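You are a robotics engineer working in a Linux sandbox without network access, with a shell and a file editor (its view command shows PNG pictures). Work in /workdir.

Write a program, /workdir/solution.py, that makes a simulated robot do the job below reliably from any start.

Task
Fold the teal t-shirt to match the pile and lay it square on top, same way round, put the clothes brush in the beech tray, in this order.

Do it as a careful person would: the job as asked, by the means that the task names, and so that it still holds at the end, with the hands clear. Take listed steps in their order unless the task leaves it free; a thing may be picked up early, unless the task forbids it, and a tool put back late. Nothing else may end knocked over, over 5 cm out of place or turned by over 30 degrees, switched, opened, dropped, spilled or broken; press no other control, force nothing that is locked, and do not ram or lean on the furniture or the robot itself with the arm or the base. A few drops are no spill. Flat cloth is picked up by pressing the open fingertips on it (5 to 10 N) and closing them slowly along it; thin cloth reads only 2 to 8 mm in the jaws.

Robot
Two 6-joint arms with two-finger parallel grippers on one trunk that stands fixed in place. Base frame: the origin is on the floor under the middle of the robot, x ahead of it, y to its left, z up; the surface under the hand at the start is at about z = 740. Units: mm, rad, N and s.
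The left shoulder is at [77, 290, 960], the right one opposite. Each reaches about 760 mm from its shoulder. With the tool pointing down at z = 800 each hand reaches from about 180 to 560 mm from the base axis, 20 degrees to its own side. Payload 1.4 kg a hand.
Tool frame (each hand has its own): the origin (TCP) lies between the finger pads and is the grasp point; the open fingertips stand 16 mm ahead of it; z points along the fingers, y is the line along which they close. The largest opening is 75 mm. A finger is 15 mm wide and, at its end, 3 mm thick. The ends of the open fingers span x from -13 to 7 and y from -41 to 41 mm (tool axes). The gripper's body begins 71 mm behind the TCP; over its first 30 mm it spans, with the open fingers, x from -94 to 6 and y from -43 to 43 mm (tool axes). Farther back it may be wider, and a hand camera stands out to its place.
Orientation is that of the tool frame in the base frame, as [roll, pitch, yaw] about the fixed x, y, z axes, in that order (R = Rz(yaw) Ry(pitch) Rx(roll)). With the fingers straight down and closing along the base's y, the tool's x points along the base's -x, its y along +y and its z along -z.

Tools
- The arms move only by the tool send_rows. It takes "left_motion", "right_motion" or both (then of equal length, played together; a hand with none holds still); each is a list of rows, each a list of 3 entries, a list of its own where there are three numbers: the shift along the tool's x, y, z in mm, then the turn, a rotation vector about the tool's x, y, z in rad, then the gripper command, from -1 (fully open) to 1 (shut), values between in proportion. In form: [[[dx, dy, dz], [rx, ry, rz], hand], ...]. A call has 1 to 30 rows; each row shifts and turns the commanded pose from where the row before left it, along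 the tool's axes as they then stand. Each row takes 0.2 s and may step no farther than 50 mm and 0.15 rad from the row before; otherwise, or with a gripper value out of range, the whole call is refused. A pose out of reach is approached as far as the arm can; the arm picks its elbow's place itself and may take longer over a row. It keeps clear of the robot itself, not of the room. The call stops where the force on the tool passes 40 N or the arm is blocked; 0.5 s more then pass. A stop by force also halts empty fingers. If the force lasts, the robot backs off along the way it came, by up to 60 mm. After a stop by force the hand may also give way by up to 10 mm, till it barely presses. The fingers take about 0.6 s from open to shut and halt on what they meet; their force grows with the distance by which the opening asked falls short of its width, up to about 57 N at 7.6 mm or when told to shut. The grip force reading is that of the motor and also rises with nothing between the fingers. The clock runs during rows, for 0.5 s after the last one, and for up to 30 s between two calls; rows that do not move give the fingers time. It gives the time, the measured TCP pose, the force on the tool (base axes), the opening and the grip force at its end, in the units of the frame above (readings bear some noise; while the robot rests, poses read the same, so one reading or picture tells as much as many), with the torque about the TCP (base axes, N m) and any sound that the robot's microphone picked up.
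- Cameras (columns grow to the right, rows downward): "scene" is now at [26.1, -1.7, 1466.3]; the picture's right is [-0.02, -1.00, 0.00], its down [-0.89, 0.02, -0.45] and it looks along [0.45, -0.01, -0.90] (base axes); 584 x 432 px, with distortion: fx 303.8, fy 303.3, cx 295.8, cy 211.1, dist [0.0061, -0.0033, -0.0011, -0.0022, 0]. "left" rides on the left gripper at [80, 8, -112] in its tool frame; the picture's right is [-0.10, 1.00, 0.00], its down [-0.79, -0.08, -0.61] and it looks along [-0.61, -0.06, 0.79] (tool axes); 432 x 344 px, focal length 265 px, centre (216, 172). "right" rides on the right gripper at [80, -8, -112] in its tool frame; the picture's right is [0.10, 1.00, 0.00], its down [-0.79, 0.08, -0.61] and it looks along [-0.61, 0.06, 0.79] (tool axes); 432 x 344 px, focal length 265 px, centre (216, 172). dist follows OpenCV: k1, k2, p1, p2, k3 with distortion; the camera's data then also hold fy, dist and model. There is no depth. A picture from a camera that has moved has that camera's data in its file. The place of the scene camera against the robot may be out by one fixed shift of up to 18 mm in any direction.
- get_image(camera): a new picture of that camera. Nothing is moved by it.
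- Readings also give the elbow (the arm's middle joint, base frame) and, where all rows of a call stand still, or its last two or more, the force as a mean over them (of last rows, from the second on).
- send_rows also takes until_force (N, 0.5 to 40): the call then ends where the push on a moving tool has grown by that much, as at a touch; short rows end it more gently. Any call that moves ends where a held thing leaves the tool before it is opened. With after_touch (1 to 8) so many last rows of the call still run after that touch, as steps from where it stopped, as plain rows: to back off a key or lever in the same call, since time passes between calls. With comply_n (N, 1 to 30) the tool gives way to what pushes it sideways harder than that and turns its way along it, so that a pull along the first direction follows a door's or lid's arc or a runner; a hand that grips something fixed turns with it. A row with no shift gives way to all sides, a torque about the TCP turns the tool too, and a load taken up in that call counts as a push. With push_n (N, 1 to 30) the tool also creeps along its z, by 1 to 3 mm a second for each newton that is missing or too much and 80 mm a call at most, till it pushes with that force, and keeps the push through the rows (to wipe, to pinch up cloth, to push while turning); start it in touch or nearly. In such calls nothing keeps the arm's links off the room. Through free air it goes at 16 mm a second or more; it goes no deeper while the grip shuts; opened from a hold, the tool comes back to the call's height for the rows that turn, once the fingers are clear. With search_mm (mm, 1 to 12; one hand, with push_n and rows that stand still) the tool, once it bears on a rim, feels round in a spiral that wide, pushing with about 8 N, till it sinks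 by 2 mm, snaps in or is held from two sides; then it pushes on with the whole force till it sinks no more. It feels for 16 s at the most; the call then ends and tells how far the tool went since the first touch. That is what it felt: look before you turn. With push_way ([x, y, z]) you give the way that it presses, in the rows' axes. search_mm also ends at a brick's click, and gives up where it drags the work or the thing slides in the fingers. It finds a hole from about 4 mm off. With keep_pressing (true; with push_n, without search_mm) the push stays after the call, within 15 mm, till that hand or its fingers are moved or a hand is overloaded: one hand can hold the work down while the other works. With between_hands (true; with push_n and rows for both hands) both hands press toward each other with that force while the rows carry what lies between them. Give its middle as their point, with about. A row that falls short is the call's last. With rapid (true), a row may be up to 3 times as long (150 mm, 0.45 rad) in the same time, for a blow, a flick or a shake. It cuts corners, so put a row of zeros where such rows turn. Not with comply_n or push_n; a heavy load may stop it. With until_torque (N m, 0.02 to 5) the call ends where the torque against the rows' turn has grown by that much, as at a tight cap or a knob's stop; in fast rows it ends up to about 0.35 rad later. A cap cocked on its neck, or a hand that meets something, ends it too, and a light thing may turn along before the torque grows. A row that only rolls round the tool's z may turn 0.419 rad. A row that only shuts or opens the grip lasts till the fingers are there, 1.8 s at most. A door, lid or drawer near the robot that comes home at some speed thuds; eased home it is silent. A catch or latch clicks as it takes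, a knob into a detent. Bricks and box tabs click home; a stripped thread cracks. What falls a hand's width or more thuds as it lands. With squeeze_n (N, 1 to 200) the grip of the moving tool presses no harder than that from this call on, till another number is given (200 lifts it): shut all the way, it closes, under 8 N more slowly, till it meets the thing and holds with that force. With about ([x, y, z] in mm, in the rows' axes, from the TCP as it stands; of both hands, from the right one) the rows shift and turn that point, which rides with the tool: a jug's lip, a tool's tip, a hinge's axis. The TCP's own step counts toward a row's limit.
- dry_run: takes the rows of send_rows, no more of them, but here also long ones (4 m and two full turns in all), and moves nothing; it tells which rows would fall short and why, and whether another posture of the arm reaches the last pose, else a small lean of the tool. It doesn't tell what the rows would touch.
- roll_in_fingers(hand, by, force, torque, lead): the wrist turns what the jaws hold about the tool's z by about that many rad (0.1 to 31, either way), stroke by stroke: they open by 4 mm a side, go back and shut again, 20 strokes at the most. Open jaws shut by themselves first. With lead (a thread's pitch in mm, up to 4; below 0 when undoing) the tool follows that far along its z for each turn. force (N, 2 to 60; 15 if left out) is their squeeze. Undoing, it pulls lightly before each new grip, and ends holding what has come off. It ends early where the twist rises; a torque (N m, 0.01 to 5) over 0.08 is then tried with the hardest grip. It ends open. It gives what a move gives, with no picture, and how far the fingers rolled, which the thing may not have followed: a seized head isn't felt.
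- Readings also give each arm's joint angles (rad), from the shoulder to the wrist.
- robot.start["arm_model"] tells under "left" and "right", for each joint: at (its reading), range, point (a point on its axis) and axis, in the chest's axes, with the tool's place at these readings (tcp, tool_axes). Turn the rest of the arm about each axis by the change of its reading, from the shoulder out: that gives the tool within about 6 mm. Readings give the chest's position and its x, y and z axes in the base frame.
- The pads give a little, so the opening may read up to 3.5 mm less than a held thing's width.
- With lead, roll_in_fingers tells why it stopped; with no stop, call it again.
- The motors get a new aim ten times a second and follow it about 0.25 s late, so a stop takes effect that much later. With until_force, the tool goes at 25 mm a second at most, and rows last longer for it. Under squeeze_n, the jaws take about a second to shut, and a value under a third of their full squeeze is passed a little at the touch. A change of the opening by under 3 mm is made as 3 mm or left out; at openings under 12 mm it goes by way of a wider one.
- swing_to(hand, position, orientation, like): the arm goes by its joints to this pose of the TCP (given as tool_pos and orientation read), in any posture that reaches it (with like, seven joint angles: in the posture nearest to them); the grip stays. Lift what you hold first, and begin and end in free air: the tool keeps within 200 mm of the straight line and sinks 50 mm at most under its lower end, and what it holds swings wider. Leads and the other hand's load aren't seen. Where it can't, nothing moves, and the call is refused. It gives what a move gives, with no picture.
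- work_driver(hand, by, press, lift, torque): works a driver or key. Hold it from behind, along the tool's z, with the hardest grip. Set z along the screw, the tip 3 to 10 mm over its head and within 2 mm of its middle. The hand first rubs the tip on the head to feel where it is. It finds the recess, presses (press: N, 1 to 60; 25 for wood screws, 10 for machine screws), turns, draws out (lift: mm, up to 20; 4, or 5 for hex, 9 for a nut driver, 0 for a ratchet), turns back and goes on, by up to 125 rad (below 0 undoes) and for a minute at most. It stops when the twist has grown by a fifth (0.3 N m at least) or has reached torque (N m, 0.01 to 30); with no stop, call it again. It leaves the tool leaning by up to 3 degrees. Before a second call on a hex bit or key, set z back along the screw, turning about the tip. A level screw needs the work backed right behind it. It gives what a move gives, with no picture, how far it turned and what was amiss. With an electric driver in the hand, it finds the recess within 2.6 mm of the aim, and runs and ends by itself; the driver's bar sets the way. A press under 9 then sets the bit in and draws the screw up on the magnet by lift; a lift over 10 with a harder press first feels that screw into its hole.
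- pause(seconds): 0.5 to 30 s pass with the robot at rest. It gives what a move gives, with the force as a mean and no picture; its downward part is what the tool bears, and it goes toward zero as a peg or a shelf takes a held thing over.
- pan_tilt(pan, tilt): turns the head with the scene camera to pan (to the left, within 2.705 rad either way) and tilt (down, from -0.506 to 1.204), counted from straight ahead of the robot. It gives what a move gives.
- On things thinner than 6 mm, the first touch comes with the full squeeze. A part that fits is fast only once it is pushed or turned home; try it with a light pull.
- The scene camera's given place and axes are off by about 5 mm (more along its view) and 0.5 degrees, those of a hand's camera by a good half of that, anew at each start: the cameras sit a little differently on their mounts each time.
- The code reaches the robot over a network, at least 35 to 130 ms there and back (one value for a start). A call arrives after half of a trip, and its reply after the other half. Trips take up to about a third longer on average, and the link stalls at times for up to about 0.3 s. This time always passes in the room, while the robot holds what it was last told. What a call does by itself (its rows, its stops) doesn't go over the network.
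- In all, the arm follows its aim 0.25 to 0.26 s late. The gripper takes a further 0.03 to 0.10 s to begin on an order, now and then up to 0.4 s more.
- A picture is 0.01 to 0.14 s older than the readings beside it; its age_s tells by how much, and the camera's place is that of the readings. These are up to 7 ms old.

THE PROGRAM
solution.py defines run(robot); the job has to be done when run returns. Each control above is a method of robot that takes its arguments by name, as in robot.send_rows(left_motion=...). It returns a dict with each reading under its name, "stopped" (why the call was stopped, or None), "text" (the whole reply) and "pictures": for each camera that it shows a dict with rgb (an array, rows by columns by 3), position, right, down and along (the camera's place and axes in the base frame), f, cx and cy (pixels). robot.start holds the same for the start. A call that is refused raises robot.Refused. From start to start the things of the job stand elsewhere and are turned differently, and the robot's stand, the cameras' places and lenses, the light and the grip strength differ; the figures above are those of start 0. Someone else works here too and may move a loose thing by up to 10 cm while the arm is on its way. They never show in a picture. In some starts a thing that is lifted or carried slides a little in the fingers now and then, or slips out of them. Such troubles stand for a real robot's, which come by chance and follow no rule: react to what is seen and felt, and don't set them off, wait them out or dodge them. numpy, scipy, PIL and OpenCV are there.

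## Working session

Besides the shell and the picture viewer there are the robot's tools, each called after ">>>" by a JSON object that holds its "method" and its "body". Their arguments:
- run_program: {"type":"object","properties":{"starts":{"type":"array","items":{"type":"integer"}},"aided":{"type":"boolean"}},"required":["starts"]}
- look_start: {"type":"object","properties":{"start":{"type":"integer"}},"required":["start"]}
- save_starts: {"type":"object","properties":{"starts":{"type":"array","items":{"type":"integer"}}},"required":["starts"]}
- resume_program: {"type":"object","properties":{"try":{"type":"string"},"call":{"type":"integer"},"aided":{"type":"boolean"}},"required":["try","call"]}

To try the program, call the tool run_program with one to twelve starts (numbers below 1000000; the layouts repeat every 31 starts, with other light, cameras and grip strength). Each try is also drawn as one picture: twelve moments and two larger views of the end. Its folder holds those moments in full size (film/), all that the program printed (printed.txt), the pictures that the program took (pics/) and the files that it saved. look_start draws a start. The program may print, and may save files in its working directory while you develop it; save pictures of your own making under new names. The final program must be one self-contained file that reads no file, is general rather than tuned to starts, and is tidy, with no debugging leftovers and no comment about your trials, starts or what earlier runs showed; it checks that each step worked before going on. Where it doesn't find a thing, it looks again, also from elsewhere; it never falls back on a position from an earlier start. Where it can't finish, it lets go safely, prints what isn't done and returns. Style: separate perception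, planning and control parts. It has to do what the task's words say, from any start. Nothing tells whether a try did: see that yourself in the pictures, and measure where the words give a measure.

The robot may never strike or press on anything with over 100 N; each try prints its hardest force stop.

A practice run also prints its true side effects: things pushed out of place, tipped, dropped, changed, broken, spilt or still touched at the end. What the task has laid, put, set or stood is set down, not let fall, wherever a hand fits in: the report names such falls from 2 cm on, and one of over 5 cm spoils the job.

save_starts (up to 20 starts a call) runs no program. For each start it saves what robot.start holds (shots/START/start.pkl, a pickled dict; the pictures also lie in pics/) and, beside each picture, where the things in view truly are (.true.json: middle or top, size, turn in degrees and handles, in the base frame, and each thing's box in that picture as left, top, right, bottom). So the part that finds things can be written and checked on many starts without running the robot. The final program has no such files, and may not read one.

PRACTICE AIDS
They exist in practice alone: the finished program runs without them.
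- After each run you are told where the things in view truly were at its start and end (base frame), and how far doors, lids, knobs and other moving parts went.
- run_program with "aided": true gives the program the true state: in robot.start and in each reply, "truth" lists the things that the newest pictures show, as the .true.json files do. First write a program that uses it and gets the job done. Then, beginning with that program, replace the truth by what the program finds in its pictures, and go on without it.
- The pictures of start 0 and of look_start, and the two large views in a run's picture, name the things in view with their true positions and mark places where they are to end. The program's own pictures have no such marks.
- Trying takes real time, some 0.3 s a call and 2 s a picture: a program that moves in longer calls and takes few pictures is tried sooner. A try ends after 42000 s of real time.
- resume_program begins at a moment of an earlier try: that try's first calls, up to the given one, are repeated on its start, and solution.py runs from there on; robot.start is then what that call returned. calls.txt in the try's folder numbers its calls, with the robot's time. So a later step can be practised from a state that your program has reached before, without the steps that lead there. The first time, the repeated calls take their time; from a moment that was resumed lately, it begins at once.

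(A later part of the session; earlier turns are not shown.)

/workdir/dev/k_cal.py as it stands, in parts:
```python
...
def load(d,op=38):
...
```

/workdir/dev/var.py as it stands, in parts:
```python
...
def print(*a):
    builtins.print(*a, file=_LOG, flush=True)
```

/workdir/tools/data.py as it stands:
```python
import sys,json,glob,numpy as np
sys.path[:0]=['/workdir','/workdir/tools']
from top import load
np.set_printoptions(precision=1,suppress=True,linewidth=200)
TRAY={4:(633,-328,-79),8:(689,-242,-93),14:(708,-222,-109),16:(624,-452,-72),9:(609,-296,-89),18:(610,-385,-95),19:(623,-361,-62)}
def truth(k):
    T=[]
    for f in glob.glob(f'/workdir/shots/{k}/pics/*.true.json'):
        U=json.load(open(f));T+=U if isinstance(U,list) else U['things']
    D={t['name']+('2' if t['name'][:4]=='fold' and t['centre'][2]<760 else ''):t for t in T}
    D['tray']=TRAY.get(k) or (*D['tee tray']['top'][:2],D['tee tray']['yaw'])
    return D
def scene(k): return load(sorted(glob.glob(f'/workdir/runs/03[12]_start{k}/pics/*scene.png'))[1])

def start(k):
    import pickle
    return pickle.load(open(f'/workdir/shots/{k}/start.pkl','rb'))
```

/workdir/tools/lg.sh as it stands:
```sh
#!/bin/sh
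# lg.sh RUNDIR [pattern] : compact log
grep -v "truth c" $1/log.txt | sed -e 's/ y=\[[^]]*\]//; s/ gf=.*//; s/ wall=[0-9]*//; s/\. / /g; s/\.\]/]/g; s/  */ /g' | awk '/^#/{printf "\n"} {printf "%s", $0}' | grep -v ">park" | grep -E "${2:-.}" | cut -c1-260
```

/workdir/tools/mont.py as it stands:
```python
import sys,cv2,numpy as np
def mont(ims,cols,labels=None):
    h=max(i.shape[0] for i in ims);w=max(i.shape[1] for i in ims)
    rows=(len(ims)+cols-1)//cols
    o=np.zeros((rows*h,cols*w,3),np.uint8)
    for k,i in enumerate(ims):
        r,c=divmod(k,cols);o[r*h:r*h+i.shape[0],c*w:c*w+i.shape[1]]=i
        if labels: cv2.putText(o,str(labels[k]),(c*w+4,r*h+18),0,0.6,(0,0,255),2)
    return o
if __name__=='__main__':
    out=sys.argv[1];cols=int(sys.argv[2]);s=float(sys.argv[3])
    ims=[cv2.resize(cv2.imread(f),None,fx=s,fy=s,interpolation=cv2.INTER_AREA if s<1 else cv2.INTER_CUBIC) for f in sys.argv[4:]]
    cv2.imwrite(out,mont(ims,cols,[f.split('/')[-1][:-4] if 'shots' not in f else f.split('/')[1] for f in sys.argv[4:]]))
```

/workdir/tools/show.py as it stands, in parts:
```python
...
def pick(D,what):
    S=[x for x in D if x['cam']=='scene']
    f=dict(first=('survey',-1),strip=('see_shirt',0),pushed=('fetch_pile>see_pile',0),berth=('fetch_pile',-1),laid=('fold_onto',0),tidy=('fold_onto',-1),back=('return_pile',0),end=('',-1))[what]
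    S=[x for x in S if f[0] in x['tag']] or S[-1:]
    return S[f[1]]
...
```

View /workdir/v/a.png

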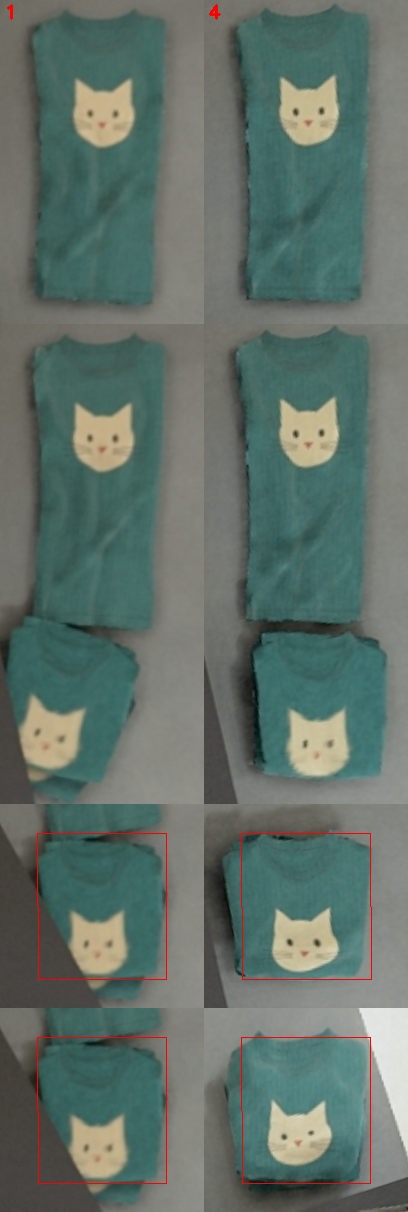

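```bash
cd /workdir; sh tools/lg.sh runs/036_start1 "fetch_pile t" | head -14 | cut -c1-230; sh tools/lg.sh runs/036_start4 "(fetch_pile|return_pile|carry_cloth) t" | tail -n +5 | cut -c1-200 | sed 's/ z=\[[^]]*\]//g; s/ op=[0-9.]*//g'; python3 tools/show.py 036 laid,back,end -s 1.3 -k 4
```

```text
#55 fetch_pile t=112.0  r tip=[ 353 -498 747] err=[-2 1 -1] rot=0 z=[ 0.01 -0.24 -0.97] F=[ 1 -1 0] op=74.8
#56 fetch_pile t=113.8  r tip=[ 350 -459 743] err=[-3 -0 -2] rot=1 z=[-0.01 0.04 -1 ] F=[ 1 -3 2] op=74.8
#57 fetch_pile t=115.0  r tip=[ 358 -412 744] err=[-6 4 -2] rot=2 z=[-0.06 0.17 -0.98] F=[-0 -1 -1] op=75.1
#58 fetch_pile t=116.4  r tip=[ 363 -354 743] err=[-6 5 -3] rot=1 z=[-0.09 0.17 -0.98] F=[ 1 -2 -1] op=75.1
#59 fetch_pile t=117.8  r tip=[ 356 -297 745] err=[-6 3 -1] rot=1 z=[-0.12 0.15 -0.98] F=[ 3 -1 -0] op=74.8
#60 fetch_pile t=119.0  r tip=[ 374 -311 751] err=[3 1 4] rot=2 z=[-0.08 0.14 -0.99] F=[-2 2 0] op=74.8
#61 fetch_pile t=120.5  r tip=[ 387 -331 861] err=[1 1 1] rot=0 z=[-0.1 0.14 -0.98] F=[-0 1 -1] op=74.8
#64 fetch_pile t=128.2  l tip=[311 -69 809] err=[ 1 -0 57] rot=0 z=[-0.09 -0.52 -0.85] F=[0 0 2] op=54.8 r tip=[ 225 -376 814] err=[-3 -1 68] rot=1 z=[ 0.02 0.17 -0.99] F=[0 0 3] op=55.9 TEXT ["right hand out of reach, approached 
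#65 fetch_pile t=129.0  l tip=[309 -69 805] err=[ 4 24 65] rot=0 z=[-0.1 -0.51 -0.85] F=[-0 1 1] op=54.8 r tip=[ 224 -376 813] err=[ -8 -24 79] rot=1 z=[ 0.02 0.17 -0.99] F=[ 1 -0 1] op=55.9 TEXT ["right hand out of reach, approac
#66 fetch_pile t=129.8  l tip=[309 -72 805] err=[17 1 66] rot=13 z=[-0.09 -0.52 -0.85] F=[ 2 -3 0] op=54.8 r tip=[ 224 -376 813] err=[-60 -34 79] rot=14 z=[ 0.02 0.17 -0.99] F=[0 0 1] op=55.9 TEXT ["right hand out of reach, approa
#67 fetch_pile t=131.8  l tip=[301 -58 805] err=[21 2 65] rot=13 z=[ 0.03 -0.54 -0.84] F=[ 3 -2 -1] op=54.8 r tip=[ 279 -324 756] err=[-56 -0 22] rot=13 z=[-0.27 0.17 -0.95] F=[ -8 -12 22] op=55.9
#68 fetch_pile t=133.3  l tip=[295 -53 811] err=[26 2 71] rot=12 z=[ 0.13 -0.47 -0.87] F=[-2 3 0] op=54.8 r tip=[ 318 -287 754] err=[-68 11 19] rot=15 z=[-0.34 0.18 -0.92] F=[-3 -4 9] op=56.7
#69 fetch_pile t=136.4  l tip=[283 -17 920] err=[26 18 55] rot=13 z=[ 0.13 -0.38 -0.92] F=[ 1 -2 1] op=54.8 r tip=[ 398 -318 857] err=[ 0 1 -3] rot=0 z=[-0.09 0.16 -0.98] F=[ 1 2 -2] op=55.9
#72 fetch_pile t=144.9  l tip=[254 32 810] err=[33 35 58] rot=12 z=[-0.15 -0.04 -0.99] F=[ 1 -3 -1] op=54.8 r tip=[ 357 -286 744] err=[-2 2 -2] rot=0 z=[-0.09 0.16 -0.98] F=[-0 0 2] op=55.9 !! strain fetch_pile 0.0 {'left': 26, 'r
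#55 fetch_pile t=109.2  r tip=[ 396 -491 748] err=[-2 1 0] rot=0 F=[ 1 -0 2]
#56 fetch_pile t=111.0  r tip=[ 394 -445 743] err=[-5 6 -2] rot=1 F=[ 2 -3 -2]
#57 fetch_pile t=112.6  r tip=[ 421 -369 746] err=[-4 5 0] rot=1 F=[-3 0 2]
#58 fetch_pile t=114.2  r tip=[ 421 -294 748] err=[-2 -1 3] rot=1 F=[ 3 -1 2]
#59 fetch_pile t=115.5  r tip=[ 431 -303 745] err=[-1 1 2] rot=0 F=[-3 1 1]
#60 fetch_pile t=117.2  r tip=[ 447 -321 861] err=[0 3 1] rot=0 F=[-3 0 -1]
#63 fetch_pile t=125.6  l tip=[358 -69 752] err=[-1 1 1] rot=1 F=[-0 0 1] r tip=[ 288 -379 747] err=[-4 1 0] rot=1 F=[ 0 -0 1]
#64 fetch_pile t=127.3  l tip=[357 -88 748] err=[ 2 6 -1] rot=1 F=[-2 4 0] r tip=[ 290 -359 744] err=[-5 -3 -0] rot=2 F=[-1 -4 0]
#65 fetch_pile t=128.6  l tip=[342 -75 748] err=[ 7 3 -2] rot=1 F=[ 2 1 -1] r tip=[ 320 -349 743] err=[-6 -2 -2] rot=2 F=[-2 -4 3]
#66 fetch_pile t=130.0  l tip=[311 -60 748] err=[ 4 4 -2] rot=1 F=[ 1 1 -1] r tip=[ 361 -328 743] err=[-7 -2 -2] rot=2 F=[-4 -4 0]
#67 fetch_pile t=131.4  l tip=[285 -54 748] err=[ 3 5 -2] rot=1 F=[-0 3 -1] r tip=[ 402 -299 742] err=[-6 -2 -4] rot=2 F=[-3 -2 1]
#68 fetch_pile t=134.3  l tip=[267 -38 863] err=[-3 0 -2] rot=1 F=[ 0 0 -2] r tip=[ 419 -318 859] err=[-2 -1 -0] rot=1 F=[-0 -0 -1]
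#75 fold_onto_pile>carry_cloth t=149.6  l tip=[349 217 768] err=[1 1 3] rot=3 F=[ 1 0 -2] r tip=[510 181 763] err=[-4 4 -2] rot=4 F=[-3 -3 -1] 
#76 fold_onto_pile>carry_cloth t=157.7  l tip=[ 263 -164 883] err=[21 90 83] rot=60 F=[-0 8 -2] r tip=[ 422 -205 880] err=[15 91 80] rot=31 F=[-4 0 -1
#77 fold_onto_pile>carry_cloth t=163.1  l tip=[ 247 -251 805] err=[5 3 5] rot=7 F=[-4 8 1] r tip=[ 405 -294 801] err=[-2 1 1] rot=1 F=[-1 0 3] 
#78 fold_onto_pile>carry_cloth t=167.4  l tip=[ 225 -229 868] err=[-2 1 -5] rot=3 F=[-1 7 -1] r tip=[ 429 -280 879] err=[-2 1 6] rot=5 F=[ 0 -0 1]
#81 return_pile t=176.8  l tip=[233 -67 750] err=[-1 2 -0] rot=1 F=[-0 1 2] r tip=[ 464 -293 748] err=[-1 -1 2] rot=1 F=[0 1 2]
#82 return_pile t=178.6  l tip=[259 -71 746] err=[-5 6 -1] rot=2 F=[-3 4 2] r tip=[ 435 -287 743] err=[-2 -3 0] rot=0 F=[ 3 -1 -1]
#83 return_pile t=180.0  l tip=[308 -56 749] err=[2 4 1] rot=1 F=[-3 3 1] r tip=[ 398 -314 742] err=[-8 -2 -1] rot=2 F=[ 5 -2 -2]
#84 return_pile t=181.4  l tip=[356 -55 751] err=[5 0 4] rot=1 F=[-3 4 0] r tip=[ 357 -323 744] err=[-9 3 1] rot=2 F=[ 3 0 -1]
#85 return_pile t=182.9  l tip=[398 -65 749] err=[ 4 -5 4] rot=1 F=[-4 4 1] r tip=[ 315 -316 745] err=[-8 5 2] rot=2 F=[ 2 -1 1]
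#86 return_pile t=184.3  l tip=[433 -85 749] err=[-1 -7 4] rot=1 F=[-5 3 0] r tip=[ 280 -300 745] err=[-4 4 3] rot=1 F=[ 2 -2 -1]
#87 return_pile t=186.8  l tip=[431 -45 860] err=[-2 3 -3] rot=1 F=[-2 1 -2] r tip=[ 284 -333 863] err=[-1 1 4] rot=0 F=[-2 1 -1]
#90 return_pile t=195.5  r tip=[378 -41 751] err=[-0 -0 3] rot=0 F=[1 3 1]
#91 return_pile t=197.5  r tip=[363 -86 744] err=[-4 -7 1] rot=2 F=[ 2 3 -1]
#92 return_pile t=198.6  r tip=[ 340 -119 744] err=[-5 -9 1] rot=2 F=[ 2 2 -2]
#93 return_pile t=200.0  r tip=[ 318 -162 744] err=[-4 -7 1] rot=2 F=[ 1 3 -1]
#94 return_pile t=201.4  r tip=[ 324 -140 748] err=[3 2 4] rot=1 F=[-0 -1 2]
#95 return_pile t=203.4  r tip=[ 352 -163 744] err=[-4 -9 2] rot=2 F=[1 3 0]
#96 return_pile t=204.6  r tip=[ 355 -193 745] err=[-4 -7 3] rot=2 F=[ 2 4 -3]
#97 return_pile t=206.0  r tip=[ 356 -233 744] err=[-4 -5 2] rot=1 F=[ 2 3 -1]
#98 return_pile t=207.3  r tip=[ 363 -212 748] err=[2 1 5] rot=1 F=[-1 -2 0]
#99 return_pile t=208.9  r tip=[ 362 -189 864] err=[ 1 -2 4] rot=0 F=[ 0 -1 -3]
```

View /workdir/v/a.png

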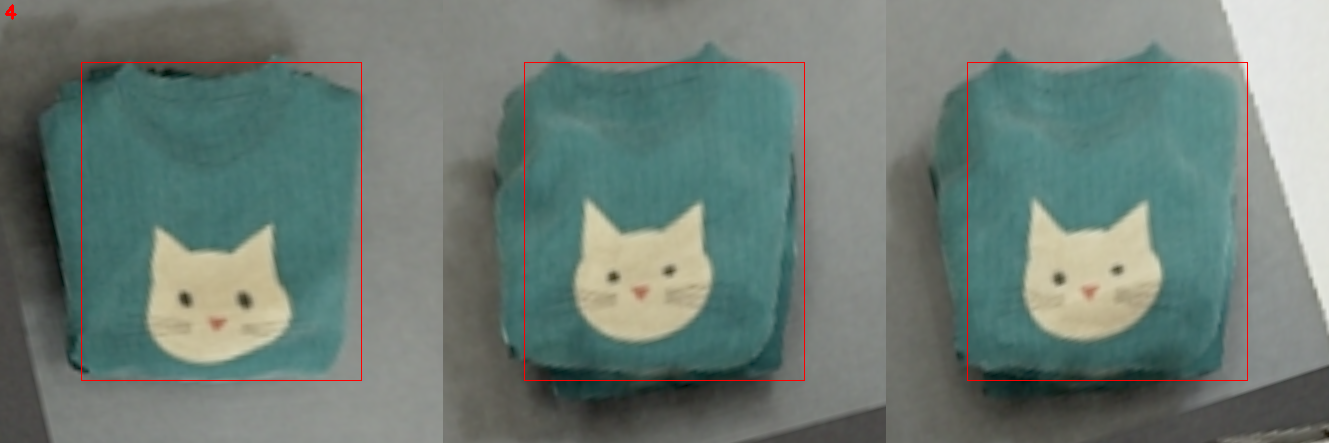

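```bash
cd /workdir && python3 - <<'E'
import sys;sys.path.insert(0,'tools')
from show import *
D=pickle.load(open('runs/036_start4/data.pkl','rb'))
for w in ('strip','laid','end'):
    print([t for t in pick(D,w)['truth'] if t['name'].startswith('teal')])
print([t for t in pick(D,w)['truth'] if not t['name'].startswith('teal')])
E
grep -m1 "meet the" runs/036_start1/log.txt; ls runs/036_start4/film
```

```text
[{'name': 'teal t-shirt', 'centre': [421.0, 205.0, 747.0], 'corners': [[452.0, -64.0, 752.0], [568.0, 388.0, 749.0], [358.0, 421.0, 753.0], [272.0, -20.0, 751.0]], 'top_z': 765.0, 'own_corners': [[340.0, -40.0, 742.0], [382.0, -46.0, 742.0], [397.0, 349.0, 741.0], [497.0, 336.0, 745.0]], 'lies_open': 0.52, 'neck': [467.0, 414.0, 742.0]}]
[{'name': 'teal t-shirt', 'centre': [327.0, -178.0, 792.0], 'corners': [[399.0, -296.0, 800.0], [469.0, -108.0, 793.0], [252.0, -49.0, 775.0], [209.0, -263.0, 792.0]], 'top_z': 817.0, 'own_corners': [[312.0, -57.0, 791.0], [380.0, -71.0, 793.0], [312.0, -117.0, 789.0], [366.0, -140.0, 795.0]], 'lies_open': 0.29, 'neck': [353.0, -70.0, 792.0]}]
[{'name': 'teal t-shirt', 'centre': [344.0, -336.0, 792.0], 'corners': [[402.0, -483.0, 791.0], [477.0, -277.0, 774.0], [269.0, -215.0, 782.0], [211.0, -381.0, 801.0]], 'top_z': 816.0, 'own_corners': [[469.0, -327.0, 791.0], [445.0, -400.0, 792.0], [408.0, -330.0, 788.0], [381.0, -378.0, 795.0]], 'lies_open': 0.28, 'neck': [452.0, -369.0, 792.0]}]
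[{'name': 'clothes brush', 'centre': [688.0, -351.0, 761.0], 'size': [40.0, 120.0, 32.0], 'yaw': 2.0, 'tilt': 0, 'foot_top_z': [745.0, 777.0]}, {'name': 'tee tray', 'top': [693.0, -357.0, 745.0], 'size': [180.0, 90.0], 'yaw': -85.0}, {'name': 'folded teal t-shirt', 'centre': [338.0, -357.0, 771.0], 'size': [215.0, 244.0, 21.0], 'yaw': -108.0, 'tilt': 0, 'foot_top_z': [761.0, 781.0]}, {'name': 'folded teal t-shirt', 'centre': [346.0, -351.0, 750.0], 'size': [215.0, 244.0, 21.0], 'yaw': -98.0, 'tilt': 0, 'foot_top_z': [738.0, 762.0]}, {'name': 'wheel knob', 'centre': [470.0, 580.0, 749.0], 'size': [27.0, 27.0, 17.0], 'yaw': -90.0, 'tilt': 0, 'foot_top_z': [740.0, 757.0]}]
   TEXT ["right hand out of reach, approached as far as the arm can: row 19 (row 19: the arm would meet the robot's body; short by 13.0 mm and 0.0 rad)"]
00_0s.png
01_18s.png
02_38s.png
03_63s.png
04_98s.png
05_111s.png
06_134s.png
07_158s.png
08_190s.png
09_226s.png
10_259s.png
11_281s.png
```

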